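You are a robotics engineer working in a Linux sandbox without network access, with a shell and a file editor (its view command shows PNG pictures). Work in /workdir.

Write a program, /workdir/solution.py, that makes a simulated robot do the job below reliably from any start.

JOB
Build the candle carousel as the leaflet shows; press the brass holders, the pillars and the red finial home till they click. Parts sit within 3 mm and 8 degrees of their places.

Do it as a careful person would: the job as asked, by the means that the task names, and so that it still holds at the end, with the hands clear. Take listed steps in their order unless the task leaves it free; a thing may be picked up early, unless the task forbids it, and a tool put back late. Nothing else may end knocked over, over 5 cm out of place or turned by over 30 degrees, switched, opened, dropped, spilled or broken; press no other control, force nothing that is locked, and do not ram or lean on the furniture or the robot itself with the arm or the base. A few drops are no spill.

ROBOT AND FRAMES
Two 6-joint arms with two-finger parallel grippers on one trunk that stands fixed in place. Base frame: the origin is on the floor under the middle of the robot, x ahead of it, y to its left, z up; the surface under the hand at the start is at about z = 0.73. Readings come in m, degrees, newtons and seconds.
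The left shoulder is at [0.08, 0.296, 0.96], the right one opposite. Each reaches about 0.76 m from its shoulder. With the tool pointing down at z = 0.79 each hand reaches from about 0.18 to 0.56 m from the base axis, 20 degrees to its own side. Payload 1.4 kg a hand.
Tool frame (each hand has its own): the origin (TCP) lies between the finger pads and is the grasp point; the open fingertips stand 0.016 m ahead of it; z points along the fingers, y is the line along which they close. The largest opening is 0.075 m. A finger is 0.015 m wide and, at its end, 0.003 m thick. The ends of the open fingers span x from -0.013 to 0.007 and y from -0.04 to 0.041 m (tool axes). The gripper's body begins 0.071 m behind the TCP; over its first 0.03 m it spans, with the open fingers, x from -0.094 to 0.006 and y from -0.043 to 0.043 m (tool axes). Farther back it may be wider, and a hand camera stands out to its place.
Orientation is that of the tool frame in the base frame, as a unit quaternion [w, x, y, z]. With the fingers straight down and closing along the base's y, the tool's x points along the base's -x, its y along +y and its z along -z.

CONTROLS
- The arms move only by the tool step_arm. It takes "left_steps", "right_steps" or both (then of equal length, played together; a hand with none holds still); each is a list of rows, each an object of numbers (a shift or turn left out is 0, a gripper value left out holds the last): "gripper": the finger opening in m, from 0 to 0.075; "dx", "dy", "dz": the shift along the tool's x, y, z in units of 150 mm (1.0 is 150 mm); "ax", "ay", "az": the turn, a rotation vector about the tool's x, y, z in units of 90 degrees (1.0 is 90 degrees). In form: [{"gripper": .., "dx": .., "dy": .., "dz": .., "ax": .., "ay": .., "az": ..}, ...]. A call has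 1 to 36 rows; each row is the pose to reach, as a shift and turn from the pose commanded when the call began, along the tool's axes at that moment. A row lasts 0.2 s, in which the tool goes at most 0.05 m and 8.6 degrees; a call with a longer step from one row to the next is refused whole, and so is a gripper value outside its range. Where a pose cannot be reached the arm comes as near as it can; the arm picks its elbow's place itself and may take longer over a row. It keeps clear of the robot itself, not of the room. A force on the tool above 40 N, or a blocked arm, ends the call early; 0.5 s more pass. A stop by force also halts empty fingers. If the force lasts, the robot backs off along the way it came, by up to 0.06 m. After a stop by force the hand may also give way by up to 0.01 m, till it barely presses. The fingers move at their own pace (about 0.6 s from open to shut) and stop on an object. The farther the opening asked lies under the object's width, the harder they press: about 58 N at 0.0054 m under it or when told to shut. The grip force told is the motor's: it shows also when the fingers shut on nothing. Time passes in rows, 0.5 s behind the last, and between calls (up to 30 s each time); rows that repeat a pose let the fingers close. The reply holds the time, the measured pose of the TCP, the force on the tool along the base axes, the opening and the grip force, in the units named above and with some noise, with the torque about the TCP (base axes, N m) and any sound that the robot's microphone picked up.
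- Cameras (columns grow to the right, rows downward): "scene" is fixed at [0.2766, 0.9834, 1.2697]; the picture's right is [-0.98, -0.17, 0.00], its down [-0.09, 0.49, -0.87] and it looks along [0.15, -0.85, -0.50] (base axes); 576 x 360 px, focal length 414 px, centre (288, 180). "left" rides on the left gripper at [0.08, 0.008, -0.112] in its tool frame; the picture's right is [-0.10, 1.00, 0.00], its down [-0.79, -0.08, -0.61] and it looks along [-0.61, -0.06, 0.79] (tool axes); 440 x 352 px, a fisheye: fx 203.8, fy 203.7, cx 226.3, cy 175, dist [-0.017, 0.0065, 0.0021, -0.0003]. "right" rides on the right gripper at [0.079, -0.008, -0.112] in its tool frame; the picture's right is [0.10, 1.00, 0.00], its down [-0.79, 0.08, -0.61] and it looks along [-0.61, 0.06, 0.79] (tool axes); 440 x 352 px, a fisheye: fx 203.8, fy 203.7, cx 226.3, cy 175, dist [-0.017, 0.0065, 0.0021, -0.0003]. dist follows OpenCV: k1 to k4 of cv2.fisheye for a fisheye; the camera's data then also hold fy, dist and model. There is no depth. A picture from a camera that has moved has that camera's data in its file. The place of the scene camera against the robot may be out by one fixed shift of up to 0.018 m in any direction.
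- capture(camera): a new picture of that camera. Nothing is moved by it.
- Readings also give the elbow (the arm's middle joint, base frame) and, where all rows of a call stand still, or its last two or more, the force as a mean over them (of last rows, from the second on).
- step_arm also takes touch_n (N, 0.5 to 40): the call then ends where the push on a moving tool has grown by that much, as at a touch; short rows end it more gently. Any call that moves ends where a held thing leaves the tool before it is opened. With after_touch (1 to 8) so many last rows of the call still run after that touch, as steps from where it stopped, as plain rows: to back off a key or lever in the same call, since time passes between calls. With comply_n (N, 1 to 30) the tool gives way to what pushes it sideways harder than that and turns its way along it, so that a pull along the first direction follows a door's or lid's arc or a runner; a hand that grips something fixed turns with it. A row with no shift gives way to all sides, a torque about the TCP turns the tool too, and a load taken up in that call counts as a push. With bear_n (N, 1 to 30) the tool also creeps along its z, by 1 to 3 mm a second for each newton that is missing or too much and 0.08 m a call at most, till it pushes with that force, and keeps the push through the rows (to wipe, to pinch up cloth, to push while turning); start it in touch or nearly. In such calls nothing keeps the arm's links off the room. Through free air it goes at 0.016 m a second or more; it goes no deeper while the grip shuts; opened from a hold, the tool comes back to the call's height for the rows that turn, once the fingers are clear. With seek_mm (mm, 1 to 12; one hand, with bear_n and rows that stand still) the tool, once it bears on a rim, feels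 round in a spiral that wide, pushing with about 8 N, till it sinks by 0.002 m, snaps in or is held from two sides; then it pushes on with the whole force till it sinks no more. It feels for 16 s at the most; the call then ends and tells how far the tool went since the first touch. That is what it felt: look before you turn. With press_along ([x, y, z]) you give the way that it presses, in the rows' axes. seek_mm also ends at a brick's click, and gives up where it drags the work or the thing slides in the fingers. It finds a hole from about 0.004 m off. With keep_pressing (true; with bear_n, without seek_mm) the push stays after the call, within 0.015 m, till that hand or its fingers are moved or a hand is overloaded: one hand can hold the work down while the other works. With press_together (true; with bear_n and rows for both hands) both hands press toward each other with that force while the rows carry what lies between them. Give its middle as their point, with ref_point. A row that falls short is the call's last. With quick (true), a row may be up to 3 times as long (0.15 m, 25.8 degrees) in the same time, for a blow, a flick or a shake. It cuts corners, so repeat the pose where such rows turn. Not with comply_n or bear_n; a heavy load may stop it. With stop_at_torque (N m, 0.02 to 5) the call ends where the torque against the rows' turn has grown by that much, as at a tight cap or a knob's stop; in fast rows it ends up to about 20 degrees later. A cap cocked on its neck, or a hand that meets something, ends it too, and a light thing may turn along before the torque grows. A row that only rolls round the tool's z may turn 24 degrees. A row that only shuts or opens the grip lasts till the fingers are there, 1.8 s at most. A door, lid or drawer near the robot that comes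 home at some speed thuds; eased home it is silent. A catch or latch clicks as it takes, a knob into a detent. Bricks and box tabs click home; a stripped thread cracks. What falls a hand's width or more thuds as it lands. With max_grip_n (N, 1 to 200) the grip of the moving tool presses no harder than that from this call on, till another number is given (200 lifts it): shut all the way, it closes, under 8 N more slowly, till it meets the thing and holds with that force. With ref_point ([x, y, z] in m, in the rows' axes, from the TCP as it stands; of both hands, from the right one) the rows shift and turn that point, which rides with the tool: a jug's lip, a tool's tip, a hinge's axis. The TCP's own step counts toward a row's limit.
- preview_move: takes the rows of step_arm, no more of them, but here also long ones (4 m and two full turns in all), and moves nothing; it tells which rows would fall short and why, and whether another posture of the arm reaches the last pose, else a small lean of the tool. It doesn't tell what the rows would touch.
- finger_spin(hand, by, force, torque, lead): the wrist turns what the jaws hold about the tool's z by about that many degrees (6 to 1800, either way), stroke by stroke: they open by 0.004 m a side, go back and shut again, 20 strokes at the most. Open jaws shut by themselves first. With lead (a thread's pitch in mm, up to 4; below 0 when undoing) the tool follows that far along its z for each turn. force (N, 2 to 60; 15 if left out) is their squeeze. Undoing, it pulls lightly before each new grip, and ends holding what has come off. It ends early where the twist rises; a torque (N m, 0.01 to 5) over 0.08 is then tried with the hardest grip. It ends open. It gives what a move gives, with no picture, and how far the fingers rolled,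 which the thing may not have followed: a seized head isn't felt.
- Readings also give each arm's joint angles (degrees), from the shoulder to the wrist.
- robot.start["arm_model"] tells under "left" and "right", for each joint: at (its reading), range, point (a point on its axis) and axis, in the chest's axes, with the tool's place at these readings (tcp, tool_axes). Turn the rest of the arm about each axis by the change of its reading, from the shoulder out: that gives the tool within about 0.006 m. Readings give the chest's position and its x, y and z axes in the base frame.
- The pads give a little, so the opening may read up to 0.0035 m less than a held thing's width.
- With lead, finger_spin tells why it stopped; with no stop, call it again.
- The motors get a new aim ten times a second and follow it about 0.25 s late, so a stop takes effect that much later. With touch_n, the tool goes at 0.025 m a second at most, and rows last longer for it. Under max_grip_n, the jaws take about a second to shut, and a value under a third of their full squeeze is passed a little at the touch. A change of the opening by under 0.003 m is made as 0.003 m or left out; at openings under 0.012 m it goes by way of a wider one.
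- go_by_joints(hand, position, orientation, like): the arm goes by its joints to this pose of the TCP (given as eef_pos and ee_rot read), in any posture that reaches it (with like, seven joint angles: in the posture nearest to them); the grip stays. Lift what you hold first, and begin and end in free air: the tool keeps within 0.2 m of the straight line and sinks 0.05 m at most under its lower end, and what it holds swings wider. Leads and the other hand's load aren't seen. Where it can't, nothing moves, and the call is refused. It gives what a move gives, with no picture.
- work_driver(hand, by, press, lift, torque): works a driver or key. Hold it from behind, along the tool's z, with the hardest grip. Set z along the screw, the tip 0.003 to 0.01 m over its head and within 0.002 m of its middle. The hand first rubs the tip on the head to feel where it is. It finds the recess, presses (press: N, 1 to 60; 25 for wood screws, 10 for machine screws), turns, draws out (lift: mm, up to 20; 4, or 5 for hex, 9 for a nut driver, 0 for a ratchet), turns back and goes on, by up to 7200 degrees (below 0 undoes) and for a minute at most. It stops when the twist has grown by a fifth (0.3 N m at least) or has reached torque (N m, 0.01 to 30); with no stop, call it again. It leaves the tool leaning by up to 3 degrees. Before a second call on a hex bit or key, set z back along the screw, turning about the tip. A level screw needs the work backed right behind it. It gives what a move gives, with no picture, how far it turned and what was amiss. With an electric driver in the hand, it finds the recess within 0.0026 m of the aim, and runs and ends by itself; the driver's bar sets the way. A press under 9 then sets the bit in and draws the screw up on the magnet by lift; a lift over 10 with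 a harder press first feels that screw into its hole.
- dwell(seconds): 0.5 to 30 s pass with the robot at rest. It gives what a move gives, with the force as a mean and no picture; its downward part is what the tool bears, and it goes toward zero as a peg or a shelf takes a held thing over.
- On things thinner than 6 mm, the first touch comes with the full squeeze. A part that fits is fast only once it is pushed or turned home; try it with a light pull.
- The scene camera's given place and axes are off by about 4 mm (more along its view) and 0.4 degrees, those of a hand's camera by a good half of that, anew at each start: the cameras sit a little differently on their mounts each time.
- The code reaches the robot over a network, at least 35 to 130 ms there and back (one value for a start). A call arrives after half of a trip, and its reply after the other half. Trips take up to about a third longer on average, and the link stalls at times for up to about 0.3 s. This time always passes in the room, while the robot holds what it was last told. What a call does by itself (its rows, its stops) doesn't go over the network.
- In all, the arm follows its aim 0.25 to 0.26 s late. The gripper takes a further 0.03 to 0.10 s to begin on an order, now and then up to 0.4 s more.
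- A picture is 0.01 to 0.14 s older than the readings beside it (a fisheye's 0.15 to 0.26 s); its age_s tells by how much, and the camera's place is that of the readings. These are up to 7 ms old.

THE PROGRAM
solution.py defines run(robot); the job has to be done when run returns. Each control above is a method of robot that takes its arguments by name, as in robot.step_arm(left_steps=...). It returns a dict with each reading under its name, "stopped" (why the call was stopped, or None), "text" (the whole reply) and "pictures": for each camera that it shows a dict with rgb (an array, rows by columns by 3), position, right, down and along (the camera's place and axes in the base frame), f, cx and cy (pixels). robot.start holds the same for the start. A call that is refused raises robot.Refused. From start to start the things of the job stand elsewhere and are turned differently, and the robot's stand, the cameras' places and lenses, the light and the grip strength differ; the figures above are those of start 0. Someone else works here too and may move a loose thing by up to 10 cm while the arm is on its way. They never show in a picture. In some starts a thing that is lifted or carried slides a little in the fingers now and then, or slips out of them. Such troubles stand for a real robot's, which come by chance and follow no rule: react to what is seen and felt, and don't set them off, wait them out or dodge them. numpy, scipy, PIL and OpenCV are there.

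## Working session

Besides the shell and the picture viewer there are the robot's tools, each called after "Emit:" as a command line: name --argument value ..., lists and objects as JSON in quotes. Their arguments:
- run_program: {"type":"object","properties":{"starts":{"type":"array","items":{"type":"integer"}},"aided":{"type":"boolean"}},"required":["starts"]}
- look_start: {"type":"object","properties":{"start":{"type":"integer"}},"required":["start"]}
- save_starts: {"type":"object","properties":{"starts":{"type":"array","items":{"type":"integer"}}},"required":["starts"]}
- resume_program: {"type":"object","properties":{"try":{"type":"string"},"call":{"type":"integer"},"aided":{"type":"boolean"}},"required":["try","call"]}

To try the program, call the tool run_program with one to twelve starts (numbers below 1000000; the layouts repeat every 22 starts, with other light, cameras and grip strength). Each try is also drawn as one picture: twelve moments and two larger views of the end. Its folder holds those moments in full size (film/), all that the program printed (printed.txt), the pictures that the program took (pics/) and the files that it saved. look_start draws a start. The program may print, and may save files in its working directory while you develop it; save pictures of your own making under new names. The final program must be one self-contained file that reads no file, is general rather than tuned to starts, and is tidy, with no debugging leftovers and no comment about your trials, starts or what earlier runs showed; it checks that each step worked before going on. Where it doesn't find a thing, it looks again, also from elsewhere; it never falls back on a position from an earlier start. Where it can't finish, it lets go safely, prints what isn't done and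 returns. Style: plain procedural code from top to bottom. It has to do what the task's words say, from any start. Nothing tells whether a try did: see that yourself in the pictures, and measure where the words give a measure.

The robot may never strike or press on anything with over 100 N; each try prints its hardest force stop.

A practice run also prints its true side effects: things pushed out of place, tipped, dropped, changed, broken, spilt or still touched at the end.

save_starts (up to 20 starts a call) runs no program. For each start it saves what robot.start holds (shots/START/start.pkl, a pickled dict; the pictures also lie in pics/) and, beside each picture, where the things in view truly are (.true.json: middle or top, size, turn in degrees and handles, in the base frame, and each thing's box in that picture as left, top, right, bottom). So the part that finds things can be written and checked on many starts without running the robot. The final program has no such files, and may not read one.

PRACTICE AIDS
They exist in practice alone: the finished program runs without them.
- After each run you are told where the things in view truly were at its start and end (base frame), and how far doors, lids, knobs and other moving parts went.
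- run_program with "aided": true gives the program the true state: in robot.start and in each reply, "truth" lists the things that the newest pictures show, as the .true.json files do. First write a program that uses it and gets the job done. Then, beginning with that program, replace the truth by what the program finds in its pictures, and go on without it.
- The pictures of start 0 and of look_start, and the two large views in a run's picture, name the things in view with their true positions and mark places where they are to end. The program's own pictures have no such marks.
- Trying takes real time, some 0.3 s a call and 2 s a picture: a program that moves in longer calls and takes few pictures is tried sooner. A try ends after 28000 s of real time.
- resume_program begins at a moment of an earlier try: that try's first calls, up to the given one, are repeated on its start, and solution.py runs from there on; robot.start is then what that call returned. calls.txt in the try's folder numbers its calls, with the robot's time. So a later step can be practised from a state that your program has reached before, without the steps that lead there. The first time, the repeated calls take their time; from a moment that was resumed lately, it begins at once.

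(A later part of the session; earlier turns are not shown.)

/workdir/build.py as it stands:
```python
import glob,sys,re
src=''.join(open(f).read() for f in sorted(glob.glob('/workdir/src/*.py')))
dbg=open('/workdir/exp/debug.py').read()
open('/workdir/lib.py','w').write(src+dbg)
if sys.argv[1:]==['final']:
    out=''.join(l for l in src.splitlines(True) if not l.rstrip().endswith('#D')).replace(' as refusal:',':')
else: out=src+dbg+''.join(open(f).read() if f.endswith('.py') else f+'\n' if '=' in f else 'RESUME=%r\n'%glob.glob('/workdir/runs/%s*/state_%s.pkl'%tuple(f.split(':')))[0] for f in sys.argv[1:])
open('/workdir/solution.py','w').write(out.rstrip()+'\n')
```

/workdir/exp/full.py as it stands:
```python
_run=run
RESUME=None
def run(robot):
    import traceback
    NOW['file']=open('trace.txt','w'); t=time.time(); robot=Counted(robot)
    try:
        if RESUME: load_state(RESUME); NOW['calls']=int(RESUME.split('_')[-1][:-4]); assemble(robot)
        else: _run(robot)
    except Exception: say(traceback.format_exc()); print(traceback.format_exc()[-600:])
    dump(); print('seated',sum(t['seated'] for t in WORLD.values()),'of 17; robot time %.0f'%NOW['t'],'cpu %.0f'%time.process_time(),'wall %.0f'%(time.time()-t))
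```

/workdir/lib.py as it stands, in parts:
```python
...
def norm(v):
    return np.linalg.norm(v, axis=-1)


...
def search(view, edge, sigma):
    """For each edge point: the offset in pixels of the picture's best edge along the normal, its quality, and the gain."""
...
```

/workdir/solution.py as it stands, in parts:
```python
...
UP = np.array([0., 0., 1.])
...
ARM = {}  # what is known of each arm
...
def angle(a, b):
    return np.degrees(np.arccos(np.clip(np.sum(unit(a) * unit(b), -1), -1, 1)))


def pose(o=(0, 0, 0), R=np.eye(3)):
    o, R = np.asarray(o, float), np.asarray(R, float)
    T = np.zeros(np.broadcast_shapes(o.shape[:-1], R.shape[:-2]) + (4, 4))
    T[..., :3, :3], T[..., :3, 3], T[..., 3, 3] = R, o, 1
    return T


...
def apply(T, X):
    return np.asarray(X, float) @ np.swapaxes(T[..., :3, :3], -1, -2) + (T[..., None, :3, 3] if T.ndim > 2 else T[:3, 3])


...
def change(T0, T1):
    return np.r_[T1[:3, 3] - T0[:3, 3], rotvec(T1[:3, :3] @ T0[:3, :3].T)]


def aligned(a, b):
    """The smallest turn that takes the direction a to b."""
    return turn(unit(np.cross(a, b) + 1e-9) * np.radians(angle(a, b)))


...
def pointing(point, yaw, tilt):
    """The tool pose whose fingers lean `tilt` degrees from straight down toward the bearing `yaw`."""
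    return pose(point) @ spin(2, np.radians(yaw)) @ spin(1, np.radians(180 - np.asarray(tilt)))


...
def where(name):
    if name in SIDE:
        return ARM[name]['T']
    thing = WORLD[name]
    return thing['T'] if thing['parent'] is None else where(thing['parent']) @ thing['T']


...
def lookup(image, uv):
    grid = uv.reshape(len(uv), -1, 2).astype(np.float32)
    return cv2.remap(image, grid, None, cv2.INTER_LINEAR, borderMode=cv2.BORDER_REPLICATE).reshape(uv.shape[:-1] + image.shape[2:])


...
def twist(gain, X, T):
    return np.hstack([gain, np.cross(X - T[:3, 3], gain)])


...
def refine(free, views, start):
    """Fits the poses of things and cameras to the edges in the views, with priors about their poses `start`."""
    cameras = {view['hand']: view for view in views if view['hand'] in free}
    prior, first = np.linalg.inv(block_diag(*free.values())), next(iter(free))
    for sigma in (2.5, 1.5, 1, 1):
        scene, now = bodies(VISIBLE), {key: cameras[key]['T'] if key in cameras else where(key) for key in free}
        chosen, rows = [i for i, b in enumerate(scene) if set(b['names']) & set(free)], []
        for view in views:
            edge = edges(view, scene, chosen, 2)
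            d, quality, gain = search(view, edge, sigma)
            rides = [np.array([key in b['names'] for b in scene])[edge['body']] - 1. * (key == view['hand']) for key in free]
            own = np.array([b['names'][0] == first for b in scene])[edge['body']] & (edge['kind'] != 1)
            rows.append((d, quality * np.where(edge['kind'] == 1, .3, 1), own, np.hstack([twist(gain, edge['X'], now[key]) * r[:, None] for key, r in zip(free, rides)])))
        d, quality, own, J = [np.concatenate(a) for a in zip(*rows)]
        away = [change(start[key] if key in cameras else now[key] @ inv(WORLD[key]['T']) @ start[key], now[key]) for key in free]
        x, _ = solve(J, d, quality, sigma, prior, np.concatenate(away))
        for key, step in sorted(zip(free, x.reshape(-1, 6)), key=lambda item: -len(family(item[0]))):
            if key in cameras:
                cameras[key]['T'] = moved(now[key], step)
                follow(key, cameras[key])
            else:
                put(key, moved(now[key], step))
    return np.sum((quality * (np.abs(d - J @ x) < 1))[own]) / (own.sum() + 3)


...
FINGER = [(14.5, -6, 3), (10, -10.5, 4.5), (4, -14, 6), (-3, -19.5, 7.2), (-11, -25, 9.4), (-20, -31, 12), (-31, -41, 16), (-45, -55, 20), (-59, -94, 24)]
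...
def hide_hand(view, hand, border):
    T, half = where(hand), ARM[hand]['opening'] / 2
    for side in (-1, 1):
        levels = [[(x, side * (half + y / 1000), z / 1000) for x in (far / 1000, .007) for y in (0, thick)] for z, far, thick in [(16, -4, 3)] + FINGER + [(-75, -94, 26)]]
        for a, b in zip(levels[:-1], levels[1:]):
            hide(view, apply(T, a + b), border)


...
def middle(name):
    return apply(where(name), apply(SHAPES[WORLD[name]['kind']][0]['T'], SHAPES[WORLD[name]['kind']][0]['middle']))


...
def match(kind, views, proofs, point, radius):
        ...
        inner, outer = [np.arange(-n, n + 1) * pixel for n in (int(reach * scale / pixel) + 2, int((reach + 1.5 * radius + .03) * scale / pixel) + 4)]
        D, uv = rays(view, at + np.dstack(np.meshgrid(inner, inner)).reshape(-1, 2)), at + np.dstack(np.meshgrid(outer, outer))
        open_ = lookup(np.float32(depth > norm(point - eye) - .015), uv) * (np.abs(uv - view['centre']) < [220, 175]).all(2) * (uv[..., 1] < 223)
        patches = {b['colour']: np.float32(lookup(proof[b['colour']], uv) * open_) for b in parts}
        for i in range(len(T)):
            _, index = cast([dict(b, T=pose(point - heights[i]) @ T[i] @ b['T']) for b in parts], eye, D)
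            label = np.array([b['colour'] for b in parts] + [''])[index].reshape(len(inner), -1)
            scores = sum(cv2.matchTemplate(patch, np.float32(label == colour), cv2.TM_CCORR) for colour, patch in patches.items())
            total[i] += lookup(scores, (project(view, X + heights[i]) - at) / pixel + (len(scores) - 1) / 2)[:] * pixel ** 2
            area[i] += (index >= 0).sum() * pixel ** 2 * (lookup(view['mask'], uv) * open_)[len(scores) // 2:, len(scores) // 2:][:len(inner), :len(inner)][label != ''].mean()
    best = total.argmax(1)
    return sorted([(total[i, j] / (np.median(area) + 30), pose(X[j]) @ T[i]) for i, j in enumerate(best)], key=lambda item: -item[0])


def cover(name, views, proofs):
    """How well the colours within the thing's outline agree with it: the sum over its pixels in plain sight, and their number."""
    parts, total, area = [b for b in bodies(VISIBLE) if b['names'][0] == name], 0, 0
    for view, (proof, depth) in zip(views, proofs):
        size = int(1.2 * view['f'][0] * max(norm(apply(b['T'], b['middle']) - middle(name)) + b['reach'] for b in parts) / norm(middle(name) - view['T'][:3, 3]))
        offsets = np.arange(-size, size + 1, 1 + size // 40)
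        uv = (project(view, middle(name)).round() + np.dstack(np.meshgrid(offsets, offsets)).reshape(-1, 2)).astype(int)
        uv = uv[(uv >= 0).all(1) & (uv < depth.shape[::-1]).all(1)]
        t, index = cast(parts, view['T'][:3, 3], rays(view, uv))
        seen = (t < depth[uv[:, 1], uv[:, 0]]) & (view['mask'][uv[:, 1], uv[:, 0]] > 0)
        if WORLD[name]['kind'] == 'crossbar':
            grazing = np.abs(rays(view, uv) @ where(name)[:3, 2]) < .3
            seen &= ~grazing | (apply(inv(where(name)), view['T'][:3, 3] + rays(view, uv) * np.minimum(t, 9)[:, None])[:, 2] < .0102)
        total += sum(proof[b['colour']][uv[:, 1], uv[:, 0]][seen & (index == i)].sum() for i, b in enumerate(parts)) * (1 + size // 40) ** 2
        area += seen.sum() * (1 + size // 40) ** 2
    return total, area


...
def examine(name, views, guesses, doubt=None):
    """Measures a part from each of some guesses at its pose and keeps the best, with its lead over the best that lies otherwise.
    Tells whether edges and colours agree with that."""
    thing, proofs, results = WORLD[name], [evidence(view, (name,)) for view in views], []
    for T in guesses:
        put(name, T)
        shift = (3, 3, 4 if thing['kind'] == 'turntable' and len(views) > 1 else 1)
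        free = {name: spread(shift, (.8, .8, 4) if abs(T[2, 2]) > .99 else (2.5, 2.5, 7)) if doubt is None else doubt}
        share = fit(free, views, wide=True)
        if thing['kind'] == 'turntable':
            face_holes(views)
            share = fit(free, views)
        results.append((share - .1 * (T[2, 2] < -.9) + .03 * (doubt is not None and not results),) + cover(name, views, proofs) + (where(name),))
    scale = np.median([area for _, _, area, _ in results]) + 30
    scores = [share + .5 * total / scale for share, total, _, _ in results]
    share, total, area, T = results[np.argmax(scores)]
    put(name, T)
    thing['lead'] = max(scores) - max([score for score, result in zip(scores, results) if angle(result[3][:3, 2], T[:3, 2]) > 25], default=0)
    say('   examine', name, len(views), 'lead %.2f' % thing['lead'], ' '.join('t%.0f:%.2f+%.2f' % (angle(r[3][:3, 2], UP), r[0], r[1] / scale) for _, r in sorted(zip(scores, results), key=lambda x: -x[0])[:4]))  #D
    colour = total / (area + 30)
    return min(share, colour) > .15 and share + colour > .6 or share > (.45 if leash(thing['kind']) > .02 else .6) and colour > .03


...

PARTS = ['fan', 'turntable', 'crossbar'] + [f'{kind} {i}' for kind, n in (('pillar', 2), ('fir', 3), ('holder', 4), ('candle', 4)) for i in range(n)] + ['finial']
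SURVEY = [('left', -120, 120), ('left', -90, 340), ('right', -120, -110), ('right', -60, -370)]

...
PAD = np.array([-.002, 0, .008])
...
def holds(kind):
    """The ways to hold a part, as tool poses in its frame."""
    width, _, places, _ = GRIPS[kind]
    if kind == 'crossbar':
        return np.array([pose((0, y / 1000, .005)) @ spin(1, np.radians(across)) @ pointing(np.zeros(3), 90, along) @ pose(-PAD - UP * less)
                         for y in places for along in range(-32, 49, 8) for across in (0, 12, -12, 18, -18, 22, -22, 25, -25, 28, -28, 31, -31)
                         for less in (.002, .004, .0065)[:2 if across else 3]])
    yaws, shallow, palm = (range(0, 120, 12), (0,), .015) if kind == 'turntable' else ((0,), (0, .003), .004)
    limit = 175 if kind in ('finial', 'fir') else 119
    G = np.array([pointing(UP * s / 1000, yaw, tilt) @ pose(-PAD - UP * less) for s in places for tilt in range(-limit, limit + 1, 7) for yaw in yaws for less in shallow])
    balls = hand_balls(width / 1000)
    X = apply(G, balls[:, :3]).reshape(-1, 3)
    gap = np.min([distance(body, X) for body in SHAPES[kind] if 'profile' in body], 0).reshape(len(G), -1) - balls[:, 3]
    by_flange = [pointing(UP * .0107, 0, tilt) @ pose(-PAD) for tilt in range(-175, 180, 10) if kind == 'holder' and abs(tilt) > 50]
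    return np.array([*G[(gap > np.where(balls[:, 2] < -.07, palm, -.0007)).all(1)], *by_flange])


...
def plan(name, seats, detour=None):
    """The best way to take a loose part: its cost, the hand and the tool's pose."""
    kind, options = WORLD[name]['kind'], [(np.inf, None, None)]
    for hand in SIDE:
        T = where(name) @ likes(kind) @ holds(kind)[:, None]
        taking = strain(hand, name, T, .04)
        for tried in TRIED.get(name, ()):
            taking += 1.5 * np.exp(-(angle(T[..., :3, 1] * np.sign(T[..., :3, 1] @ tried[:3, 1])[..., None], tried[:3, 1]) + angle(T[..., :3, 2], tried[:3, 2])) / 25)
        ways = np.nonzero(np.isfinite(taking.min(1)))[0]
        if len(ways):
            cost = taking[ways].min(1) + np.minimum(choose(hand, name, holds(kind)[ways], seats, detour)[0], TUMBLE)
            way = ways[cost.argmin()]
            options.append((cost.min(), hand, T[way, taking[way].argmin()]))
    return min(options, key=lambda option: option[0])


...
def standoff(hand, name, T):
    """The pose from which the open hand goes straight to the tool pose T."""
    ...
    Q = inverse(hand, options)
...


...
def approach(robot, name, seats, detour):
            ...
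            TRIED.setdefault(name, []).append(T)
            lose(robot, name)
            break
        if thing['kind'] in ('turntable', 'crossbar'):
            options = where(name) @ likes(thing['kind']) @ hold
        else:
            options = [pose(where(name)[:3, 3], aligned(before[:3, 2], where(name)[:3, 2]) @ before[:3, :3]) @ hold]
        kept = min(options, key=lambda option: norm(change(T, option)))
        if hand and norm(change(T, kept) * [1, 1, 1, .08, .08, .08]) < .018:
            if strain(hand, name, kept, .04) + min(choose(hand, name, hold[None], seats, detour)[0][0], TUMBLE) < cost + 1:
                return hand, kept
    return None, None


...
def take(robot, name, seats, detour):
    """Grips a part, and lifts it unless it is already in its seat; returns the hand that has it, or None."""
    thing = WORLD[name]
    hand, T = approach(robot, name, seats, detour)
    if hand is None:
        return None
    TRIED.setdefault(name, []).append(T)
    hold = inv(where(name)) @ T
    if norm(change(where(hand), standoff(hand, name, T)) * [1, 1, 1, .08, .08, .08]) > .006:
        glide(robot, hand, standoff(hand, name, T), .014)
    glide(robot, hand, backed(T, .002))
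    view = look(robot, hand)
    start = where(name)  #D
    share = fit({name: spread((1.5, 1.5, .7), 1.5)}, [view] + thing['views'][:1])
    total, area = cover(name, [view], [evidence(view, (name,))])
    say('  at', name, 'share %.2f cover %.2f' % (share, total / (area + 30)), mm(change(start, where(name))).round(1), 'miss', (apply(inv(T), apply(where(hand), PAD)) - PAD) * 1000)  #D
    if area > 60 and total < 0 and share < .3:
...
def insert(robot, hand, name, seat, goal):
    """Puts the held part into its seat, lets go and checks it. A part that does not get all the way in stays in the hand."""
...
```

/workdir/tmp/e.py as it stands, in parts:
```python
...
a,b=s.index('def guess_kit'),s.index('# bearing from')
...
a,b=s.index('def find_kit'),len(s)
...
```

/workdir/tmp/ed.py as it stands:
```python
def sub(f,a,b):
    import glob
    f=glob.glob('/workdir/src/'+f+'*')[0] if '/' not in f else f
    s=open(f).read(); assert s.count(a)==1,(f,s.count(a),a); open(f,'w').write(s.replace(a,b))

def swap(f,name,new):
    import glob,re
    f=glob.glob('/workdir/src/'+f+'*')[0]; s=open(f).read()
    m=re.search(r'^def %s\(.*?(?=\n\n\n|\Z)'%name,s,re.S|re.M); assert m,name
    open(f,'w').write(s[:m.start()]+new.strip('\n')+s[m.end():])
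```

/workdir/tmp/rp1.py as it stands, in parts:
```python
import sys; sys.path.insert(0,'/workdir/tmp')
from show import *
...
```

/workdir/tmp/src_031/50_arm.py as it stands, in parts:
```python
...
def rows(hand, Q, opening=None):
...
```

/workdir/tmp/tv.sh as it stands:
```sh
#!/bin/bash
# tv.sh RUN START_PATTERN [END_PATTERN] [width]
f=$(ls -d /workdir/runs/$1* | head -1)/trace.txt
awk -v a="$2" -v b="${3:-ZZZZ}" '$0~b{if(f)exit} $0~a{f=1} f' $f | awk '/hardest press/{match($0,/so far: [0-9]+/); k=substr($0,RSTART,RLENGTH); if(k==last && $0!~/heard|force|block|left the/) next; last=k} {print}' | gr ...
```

```bash
cd /workdir && tmp/tv.sh 033_start135 "FIR fir 2" "CANDLE" 130 | grep -v "aimed\|pushed" | head -90; echo ---; grep -B8 -A4 "force on the tool" runs/033_start140/trace.txt | tr -s ' ' | cut -c1-130
```

```text
1080/128 FIR fir 2 [ 16. -27. 27.] cost 1.0
1080/128 plan fir 2 [-185. -234. -0.] t0 h-163 cost 1.0 left lean -7/-0 at [-0. -0. 27.]
1093/129 examine fir 2 4 lead 0.55 t0:0.61+0.54 t0:0.60+0.54 t89:0.23+0.19 t89:0.19+0.21
1099/130 at fir 2 share 0.60 cover 0.86 [-0.1 -0.1 -0.4 -0. -0. -0. ] miss [ 0.96 -0.17 -2.31]
1109/131 examine fir 2 1 lead 0.98 t4:0.52+0.91 t4:0.46+0.90 t5:0.46+0.91 t3:0.40+0.86
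1109/131 held fir 2 opening 24.8 share 0.54 moved [ 1.6 1.7 -3.7 -5. -1. -0.7] lean -8/-6 at [-2. -1. 20.]
1109/131 carry fir 2 cost inf to seat
1109/131 put away fir 2 True
1124/132 examine fir 2 1 lead 1.00 t38:0.59+0.83 t35:0.54+0.86 t36:0.53+0.86 t39:0.54+0.84
1134/132 laid fir 2 [-112. -93. 11.] t35 h-180
1134/133 examine fir 2 1 lead 0.75 t102:0.71+0.75 t95:0.56+0.73 t94:0.47+0.68 t91:0.19+0.30
1134/133 hole at 3
1134/133 FIR fir 1 [ 16. -27. 27.] cost 1.2
1134/133 plan fir 1 [-102. -163. -0.] t0 h-167 cost 1.2 left lean -14/-0 at [ 0. 1. 27.]
1142/134 examine fir 1 4 lead 0.99 t1:0.64+0.70 t1:0.63+0.70
1148/135 at fir 1 share 0.51 cover 0.91 [ 0.4 -0.1 0.1 0.1 -0.1 0. ] miss [-1.28 0.44 -1.47]
1156/136 examine fir 1 1 lead 1.13 t1:0.68+0.91 t3:0.65+0.89 t1:0.63+0.91 t2:0.61+0.92
1156/136 held fir 1 opening 24.6 share 0.66 moved [ 0.1 0.1 -2. -0.4 0.8 -0.1] lean -11/-1 at [ 0. 0. 25.]
1156/136 carry fir 1 cost 1.4 to seat
1171/138 examine fir 1 2 lead 0.85 t4:0.55+0.61 t4:0.49+0.62 t3:0.50+0.59 t8:0.41+0.63
1171/138 measure 0.49 off [ 2.8 -4. 28.5] tilt [-1.2 0.3] F [-2. 0. 1.] TT [0.7 2.3] 
1176/140 measure 0.56 off [-0.9 -0.5 12.3] tilt [-0.8 -0.2] F [ 0. -0. 2.] TT [0.9 2.2] 
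1188/142 measure 0.49 off [-1.3 -1.8 -1.5] tilt [-3.4 0.3] F [ 2. -1. -0.] TT [ 0.8 -0.5] 
1195/144 SEATED? fir 1 click False share 0.57 off [ 0.5 -0.8 -2.2] tilt [-0. -1.2]
1195/144 hole at 123
1220/145 spindle left opening 8.0 F [ 0.8 -1.3 0.7]
1257/145 turned -115 miss [-2.5 -0. -1.8 -0.1 0.9 0.1] F [-4.5 -0.3 -0.5]
1263/146 hole at 6
1263/146 FIR fir 2 [16. 27. 27.] cost 2.7
1263/146 plan fir 2 [-125. -93. 17.] t102 h179 cost 2.7 left lean -35/-0 at [-2. -0. 22.]
1280/147 examine fir 2 1 lead 0.42 t101:0.44+-0.04
1280/147 LOST fir 2 [-125. -93. 17.] t102 h179
1304/149 examine fir 2 2 lead 0.41 t92:0.68+0.57 t101:0.65+0.56 t0:0.37+0.37
1304/149 hole at 6
1304/149 FIR fir 2 [16. 27. 27.] cost 3.6
1304/149 plan fir 2 [-127. -92. 13.] t92 h-178 cost 3.6 left lean -35/-0 at [-2. 0. 22.]
1332/150 examine fir 2 1 lead 0.56 t93:0.51+0.11
1332/150 LOST fir 2 [-127. -92. 13.] t92 h-178
1356/152 examine fir 2 2 lead 0.50 t101:0.68+0.53 t92:0.64+0.55 t0:0.31+0.26 t90:0.22+0.30
1356/152 hole at 6
1356/152 FIR fir 2 [16. 27. 27.] cost 3.9
1356/152 plan fir 2 [-127. -92. 17.] t101 h180 cost 3.9 left lean -91/-0 at [-3. -0. 20.]
1385/153 examine fir 2 3 lead 0.58 t100:0.75+0.75 t100:0.75+0.75 t95:0.67+0.76 t90:0.31+0.46
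1390/154 at fir 2 share 0.77 cover 0.81 [ 0.2 0. 0. -0. -0.2 0.1] miss [-1.45 0.17 -2.35]
1400/155 examine fir 2 1 lead 1.18 t100:0.78+0.79 t100:0.75+0.79 t100:0.72+0.79 t100:0.68+0.79
1400/155 held fir 2 opening 24.4 share 0.75 moved [-0.8 0.1 -1.7 -0.1 -0.1 0.1] lean -91/1 at [ 4. -0. 19.]
1400/155 carry fir 2 cost 3.4 to rest
1404/156 examine fir 2 1 lead 1.14 t89:0.75+0.77 t89:0.70+0.76 t89:0.65+0.77 t90:0.62+0.76
1415/156 laid fir 2 [-126. -45. 14.] t90 h159
1415/157 examine fir 2 1 lead 0.63 t101:0.77+0.87 t95:0.72+0.85 t94:0.69+0.86 t90:0.29+0.56
1415/157 hole at 6
1415/157 FIR fir 2 [16. 27. 27.] cost 2.3
1415/157 plan fir 2 [-132. -49. 17.] t101 h155 cost 2.3 right lean 63/0 at [-3. -0. 25.]
1437/158 examine fir 2 1 lead 0.64 t100:0.77+0.77 t100:0.76+0.77 t94:0.68+0.76 t0:0.28+0.45
1442/159 at fir 2 share 0.73 cover 0.78 [-0.1 -0.3 -0.2 0.2 0.3 -0.3] miss [-0.73 -0.13 -0.97]
1448/160 examine fir 2 1 lead 0.96 t98:0.64+0.63 t98:0.63+0.64 t95:0.61+0.63 t99:0.57+0.60
1448/160 held fir 2 opening 24.2 share 0.63 moved [ 0.1 0.7 1.1 -0.5 -1.6 0.4] lean 61/-1 at [-5. -0. 26.]
1448/160 carry fir 2 cost 2.1 to seat
1462/162 examine fir 2 2 lead 0.40 t3:0.44+-0.08 t4:0.42+-0.08 t3:0.42+-0.09 t3:0.41+-0.09
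1462/162 examine fir 2 2 lead 0.18 t3:0.45+-0.10 t5:0.41+-0.09 t2:0.39+-0.10 t99:0.23+-0.02
1462/162 measure 0.43 off [ 1.6 3.3 33. ] tilt [ 1.2 -2. ] F [-3. -2. 2.] TT [0.8 0.6] 
1472/164 measure 0.46 off [-1.3 -0.2 12.7] tilt [ 0.4 -0.4] F [0. 0. 1.] TT [1. 0.5] 
1489/166 measure 0.51 off [ 0.6 -0.3 0.8] tilt [-2.5 -5.6] F [-0. 0. -1.] TT [-3.1 -1.5] 
1497/168 SEATED? fir 2 click False share 0.57 off [-0.1 -0.1 -1. ] tilt [0.6 0.2]
---
 172/18 carry holder 1 cost 1.6 to seat
 186/20 examine holder 1 2 lead 0.65 t1:0.64+0.02 t2:0.62+0.03 t2:0.60+0.02 t3:0.55+0.04
 186/20 measure 0.62 off [-6.4 1.5 21.1] tilt [-1. -1.3] F [0. 0. 1.] TT 
 192/22 measure 0.66 off [-1.2 -1.8 10.7] tilt [0.3 0.6] F [-5. 2. 1.] TT 
 196/22 aimed [-0.2 0. ] from 2.3
 201/22 pushed 4 N reads [-1.7 1. 5. ] F [-0. -1. 8.]
 202/24 measure 0.61 off [-0.2 0.2 6.3] tilt [ 1.1 -1.1] F [-3. 1. -2.] TT 
 212/24 pushed 9 N reads [-3. 2.2 -0.5] F [-1. 1. 16.]
 216/24 !! left stopped in row 9 (left hand): the force on the tool passed its limit at 40 N (the readings are from after the stop
 217/24 pushed 15 N reads [-0.6 0.1 0.2] F [-2. 1. 2.]
 225/26 look right fit 0.58 innov [-1.5 -0.2 0.5 0.4 -0. -0.1] base [-1.2 0.4 0.1]
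 225/26 SEATED? holder 1 click True share 0.57 off [ 0.4 -0.2 0. ] tilt [ 0.3 -0.7]
 225/26 == call 124 holder
```

```bash
cd /workdir && cat > tmp/ls1.py <<'E'
import glob,re,numpy as np
for f in sorted(glob.glob('/workdir/runs/03[0-3]_*/trace.txt')):
    L=[re.sub(' +',' ',l.strip()) for l in open(f)]
    for i,l in enumerate(L):
        m=re.search(r'LOST (\w+(?: \d)?) \[(.*?)\] (t\d+)',l)
        if not m: continue
        prev=[p for p in L[max(0,i-2):i] if 'examine '+m[1] in p]
        nxt=next((p for p in L[i+1:] if 'plan '+m[1]+' [' in p),None)
        if prev and nxt:
            a=np.array(m[2].split(),float); b=re.search(r'\[(.*?)\] (t\d+)',nxt); 
            print(f.split('/')[3], m[1], m[3], 'moved %.0f'%np.linalg.norm(a-np.array(b[1].split(),float)), b[2], '|', prev[-1].split(m[1])[1][:70])
E
python tmp/ls1.py
```

```text
030_start77 turntable t1 moved 2 t0 |  1 lead 0.18 t1:0.48+0.09 t40:0.33+0.03 t108:0.13+0.28 t106:0.12+0.23
030_start85 pillar 0 t0 moved 3 t0 |  1 lead 0.70 t0:0.63+0.15
030_start87 crossbar t0 moved 1 t0 |  1 lead 0.55 t1:0.55+0.01
030_start87 crossbar t0 moved 1 t0 |  1 lead 0.55 t0:0.55+-0.00
031_start102 holder 3 t42 moved 2 t42 |  1 lead 0.84 t41:0.82+0.04 t40:0.76+0.03 t42:0.70+0.06 t37:0.53+0.07
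031_start90 finial t91 moved 13 t0 |  4 lead 0.00 t91:0.50+0.75 t0:0.53+0.68 t91:0.49+0.75 t113:0.39+0.69
031_start95 holder 0 t1 moved 72 t105 |  4 lead 0.23 t1:0.55+0.52 t1:0.54+0.52 t106:0.37+0.40 t41:0.30+0.44
032_start121 turntable t0 moved 33 t0 |  1 lead 0.04 t98:0.18+0.18 t41:0.15+0.17 t106:0.12+0.22 t42:0.12+0.21
032_start121 turntable t1 moved 11 t2 |  1 lead 0.16 t19:0.36+0.16 t0:0.29+0.21 t22:0.19+0.16 t23:0.14+0.26
032_start121 turntable t26 moved 24 t1 |  1 lead 0.11 t1:0.31+0.13 t26:0.22+0.14 t107:0.21+0.12 t109:0.17+0.15
032_start121 turntable t1 moved 13 t2 |  1 lead 0.00 t38:0.33+0.09 t2:0.29+0.19 t23:0.20+0.22 t29:0.23+0.07
032_start121 turntable t2 moved 6 t1 |  1 lead 0.01 t0:0.25+0.11 t39:0.25+0.11 t24:0.16+0.22 t27:0.21+0.11
032_start121 turntable t2 moved 9 t1 |  1 lead 0.10 t2:0.31+0.17 t29:0.18+0.23 t110:0.22+0.14 t29:0.17+0.19
032_start122 fir 1 t19 moved 20 t102 |  1 lead -0.15 t19:0.12+-0.54
032_start126 holder 3 t0 moved 68 t105 |  1 lead -0.41 t0:0.00+-0.82
032_start127 fan t0 moved 60 t0 |  1 lead -0.18 t0:0.08+-0.51
032_start129 holder 0 t105 moved 30 t42 |  1 lead 0.51 t106:0.44+0.15
032_start129 holder 2 t43 moved 31 t105 |  1 lead 0.46 t43:0.40+0.12
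032_start129 holder 2 t42 moved 30 t106 |  1 lead 0.53 t44:0.51+0.04
033_start133 fan t0 moved 76 t0 |  1 lead -0.13 t0:0.07+-0.40
033_start135 fir 2 t102 moved 5 t92 |  1 lead 0.42 t101:0.44+-0.04
033_start135 fir 2 t92 moved 4 t101 |  1 lead 0.56 t93:0.51+0.11
033_start143 turntable t0 moved 2 t0 |  1 lead 0.52 t1:0.79+-0.01 t99:0.17+0.20 t110:0.17+0.18 t104:0.16+0.17
```

```bash
cd /workdir && grep -l Traceback runs/029*/trace.txt runs/03*/trace.txt; grep -c "REFUSED\|resume refused" runs/03*/trace.txt | grep -v ":0"; python build.py final && python tmp/lint.py; wc -l solution.py; awk 'length>160{print FILENAME":"FNR": "length}' src/*.py | head -50; tmp/tv.sh 033_start143 "^1689" " FAN " 130 | grep -v "aimed\|examine" | tail -n 22
```

```text
runs/030_start70/trace.txt:2
runs/030_start78/trace.txt:1
runs/030_start82/trace.txt:10
runs/030_start87/trace.txt:1
unused top ['run']
long lines 8 175
2287 solution.py
src/30_vision.py:278: 170
src/50_arm.py:106: 171
src/50_arm.py:271: 169
src/72_seek.py:103: 175
src/72_seek.py:112: 161
src/72_seek.py:162: 214
src/72_seek.py:243: 162
src/80_plan.py:29: 171
src/80_plan.py:138: 166
src/85_handle.py:147: 185
src/85_handle.py:173: 173
src/85_handle.py:260: 402
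src/85_handle.py:304: 202
src/85_handle.py:414: 204
src/85_handle.py:484: 164
1689/257 measure 0.52 off [-0.2 1.4 23.6] tilt [ 0.2 -0.4] F [ 3. 0. -0.] TT [ 0.3 -0.2] yaw -0.1 open 23.2
1699/257 pushed 3 N reads [-0.1 -0.3 14.6] F [-2. 1. 5.]
1700/259 measure 0.49 off [ 0.5 -1.2 14.4] tilt [2.5 0.5] F [ 1. 1. -0.] TT [ 0.3 -0.3] yaw 2.8 open 23.2
1704/261 measure 0.59 off [-0.3 0.1 13.5] tilt [0.2 0. ] F [ 4. -0. 0.] TT [ 0. -0.] yaw 0.1 open 23.2
1716/261 pushed 3 N reads [-1.6 0.1 3.2] F [ 1. -2. 1.]
1717/263 measure 0.51 off [-1.2 -0.2 3.1] tilt [ 1.3 -0.3] F [ 1. -0. -1.] TT [-0. -0.2] yaw -0.1 open 23.2
1722/263 pushed 3 N reads [-1. 0. 0.2] F [-2. 0. 7.]
1723/265 measure 0.51 off [-1.1 -1.1 0.6] tilt [ 1.4 -0.3] F [ 0. -0. -2.] TT [-0.1 -0.3] yaw -0.2 open 23.2
1729/267 SEATED? crossbar click False share 0.66 off [-1.5 -0.5 0.9] tilt [ 0.5 -0.1]
```

```bash
cd /workdir && cat > tmp/p2.py <<'E'
import sys; sys.path.insert(0,'/workdir/tmp')
from ed import *
sub('72', "else .6) and colour > .03", "else .6) and colour > -.1")
sub('30', """            rows.append((d, quality * np.where(edge['kind'] == 1, .3, 1), own, np.hstack([twist(gain, edge['X'], now[key]) * r[:, None] for key, r in zip(free, rides)])))
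""", """            J = np.hstack([twist(gain, edge['X'], now[key]) * r[:, None] for key, r in zip(free, rides)])
            rows.append((d, quality * np.where(edge['kind'] == 1, .3, 1), own, J))
""")
sub('50', """    T, half = where(hand), ARM[hand]['opening'] / 2
    for side in (-1, 1):
        levels = [[(x, side * (half + y / 1000), z / 1000) for x in (far / 1000, .007) for y in (0, thick)] for z, far, thick in [(16, -4, 3)] + FINGER + [(-75, -94, 26)]]
""", """    T, half, finger = where(hand), ARM[hand]['opening'] / 2, [(16, -4, 3)] + FINGER + [(-75, -94, 26)]
    for side in (-1, 1):
        levels = [[(x, side * (half + y / 1000), z / 1000) for x in (far / 1000, .007) for y in (0, thick)] for z, far, thick in finger]
""")
sub('72', """            area[i] += (index >= 0).sum() * pixel ** 2 * (lookup(view['mask'], uv) * open_)[len(scores) // 2:, len(scores) // 2:][:len(inner), :len(inner)][label != ''].mean()
""", """            in_sight = (lookup(view['mask'], uv) * open_)[len(scores) // 2:, len(scores) // 2:][:len(inner), :len(inner)]
            area[i] += (index >= 0).sum() * pixel ** 2 * in_sight[label != ''].mean()
""")
sub('72', "/ pixel + (len(scores) - 1) / 2)[:] * pixel ** 2", "/ pixel + (len(scores) - 1) / 2) * pixel ** 2")
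sub('72', """        size = int(1.2 * view['f'][0] * max(norm(apply(b['T'], b['middle']) - middle(name)) + b['reach'] for b in parts) / norm(middle(name) - view['T'][:3, 3]))
""", """        reach = max(norm(apply(b['T'], b['middle']) - middle(name)) + b['reach'] for b in parts)
        size = int(1.2 * view['f'][0] * reach / norm(middle(name) - view['T'][:3, 3]))
""")
sub('72', """PARTS = ['fan', 'turntable', 'crossbar'] + [f'{kind} {i}' for kind, n in (('pillar', 2), ('fir', 3), ('holder', 4), ('candle', 4)) for i in range(n)] + ['finial']
""", """PARTS = ['fan', 'turntable', 'crossbar',
         *(f'{kind} {i}' for kind, n in (('pillar', 2), ('fir', 3), ('holder', 4), ('candle', 4)) for i in range(n)), 'finial']
""")
sub('80', """    G = np.array([pointing(UP * s / 1000, yaw, tilt) @ pose(-PAD - UP * less) for s in places for tilt in range(-limit, limit + 1, 7) for yaw in yaws for less in shallow])
""", """    G = np.array([pointing(UP * s / 1000, yaw, tilt) @ pose(-PAD - UP * less)
                  for s in places for tilt in range(-limit, limit + 1, 7) for yaw in yaws for less in shallow])
""")
sub('80', """            taking += 1.5 * np.exp(-(angle(T[..., :3, 1] * np.sign(T[..., :3, 1] @ tried[:3, 1])[..., None], tried[:3, 1]) + angle(T[..., :3, 2], tried[:3, 2])) / 25)
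""", """            across = angle(T[..., :3, 1], tried[:3, 1])
            taking += 1.5 * np.exp(-(np.minimum(across, 180 - across) + angle(T[..., :3, 2], tried[:3, 2])) / 25)
""")
E
python tmp/p2.py && python build.py final && python tmp/lint.py && awk 'length>160{print FNR": "$0}' solution.py; grep -n "say(\|#D\|start[0-9]\|run 0\|trial" solution.py | head; cat tmp/lint.py | head -20
```

```text
unused top ['run']
long lines 1 164
2101:     if not rims_passed(name, seat) and norm(change(T, now) * [1, 1, 1, .08, .08, .08]) > .008 and strain(hand, name, now, entry) > 3 + strain(hand, name, T, entry):
import ast,sys,builtins
src=open('/workdir/solution.py').read(); tree=ast.parse(src)
top={}
for n in tree.body:
    if isinstance(n,ast.FunctionDef): top[n.name]=n
    elif isinstance(n,(ast.Assign,)):
        for t in n.targets:
            if isinstance(t,ast.Name): top[t.id]=n
    elif isinstance(n,(ast.Import,ast.ImportFrom)):
        for a in n.names: top[a.asname or a.name]=n
loads=[x.id for x in ast.walk(tree) if isinstance(x,ast.Name) and isinstance(x.ctx,ast.Load)]
print('unused top',[k for k in top if k not in loads])
for f in tree.body:
    if isinstance(f,ast.FunctionDef):
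        st={x.id for x in ast.walk(f) if isinstance(x,ast.Name) and isinstance(x.ctx,ast.Store)}|{a.arg for x in ast.walk(f) if isinstance(x,ast.arguments) for a in x.args+([x.kwarg] if x.kwarg else [])}|{x.name for x in ast.walk(f) if isinstance(x,(ast.ExceptHandler,ast.FunctionDef)) and x.name and x is not f}
        ld={x.id for x in ast.walk(f) if isinstance(x,ast.Name) and isinstance(x.ctx,ast.Load)}
        if st-ld-{'_'}: print(f.name,'unused',st-ld-{'_'})
        if ld-st-set(top)-set(dir(builtins)): print(f.name,'undefined',ld-st-set(top)-set(dir(builtins)))
        if st&set(top): print(f.name,'shadows',st&set(top))
print('long lines',sum(len(l)>160 for l in src.splitlines()),max(map(len,src.splitlines())))
```

```bash
cd /workdir && cat > tmp/p3.py <<'E'
import sys,re; sys.path.insert(0,'/workdir/tmp')
from ed import *
sub('10', '''def aligned(a, b):''', '''def apart(T0, T1):
    """How far two tool poses are apart, with their turn counted at a finger's length."""
    return norm(change(T0, T1) * [1, 1, 1, .08, .08, .08])


def aligned(a, b):''')
sub('85', "norm(change(T, kept) * [1, 1, 1, .08, .08, .08])", "apart(T, kept)")
sub('85', "norm(change(where(hand), standoff(hand, name, T)) * [1, 1, 1, .08, .08, .08])", "apart(where(hand), standoff(hand, name, T))")
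sub('85', "norm(change(T, now) * [1, 1, 1, .08, .08, .08])", "apart(T, now)")
E
python tmp/p3.py && python build.py final && python tmp/lint.py; grep -n "\.08, \.08" solution.py; python build.py exp/full.py && timeout 570 python tmp/sim.py 7 0.03 2>&1 | tail -n 3
```

```text
unused top ['run']
long lines 0 156
82:    return norm(change(T0, T1) * [1, 1, 1, .08, .08, .08])
seated 17 of 17; robot time 1254 cpu 218 wall 218
7 truly seated 17
```

```bash
cd /workdir && rm -rf tmp/src_034 && cp -r src tmp/src_034
```

```text
(no output)
```

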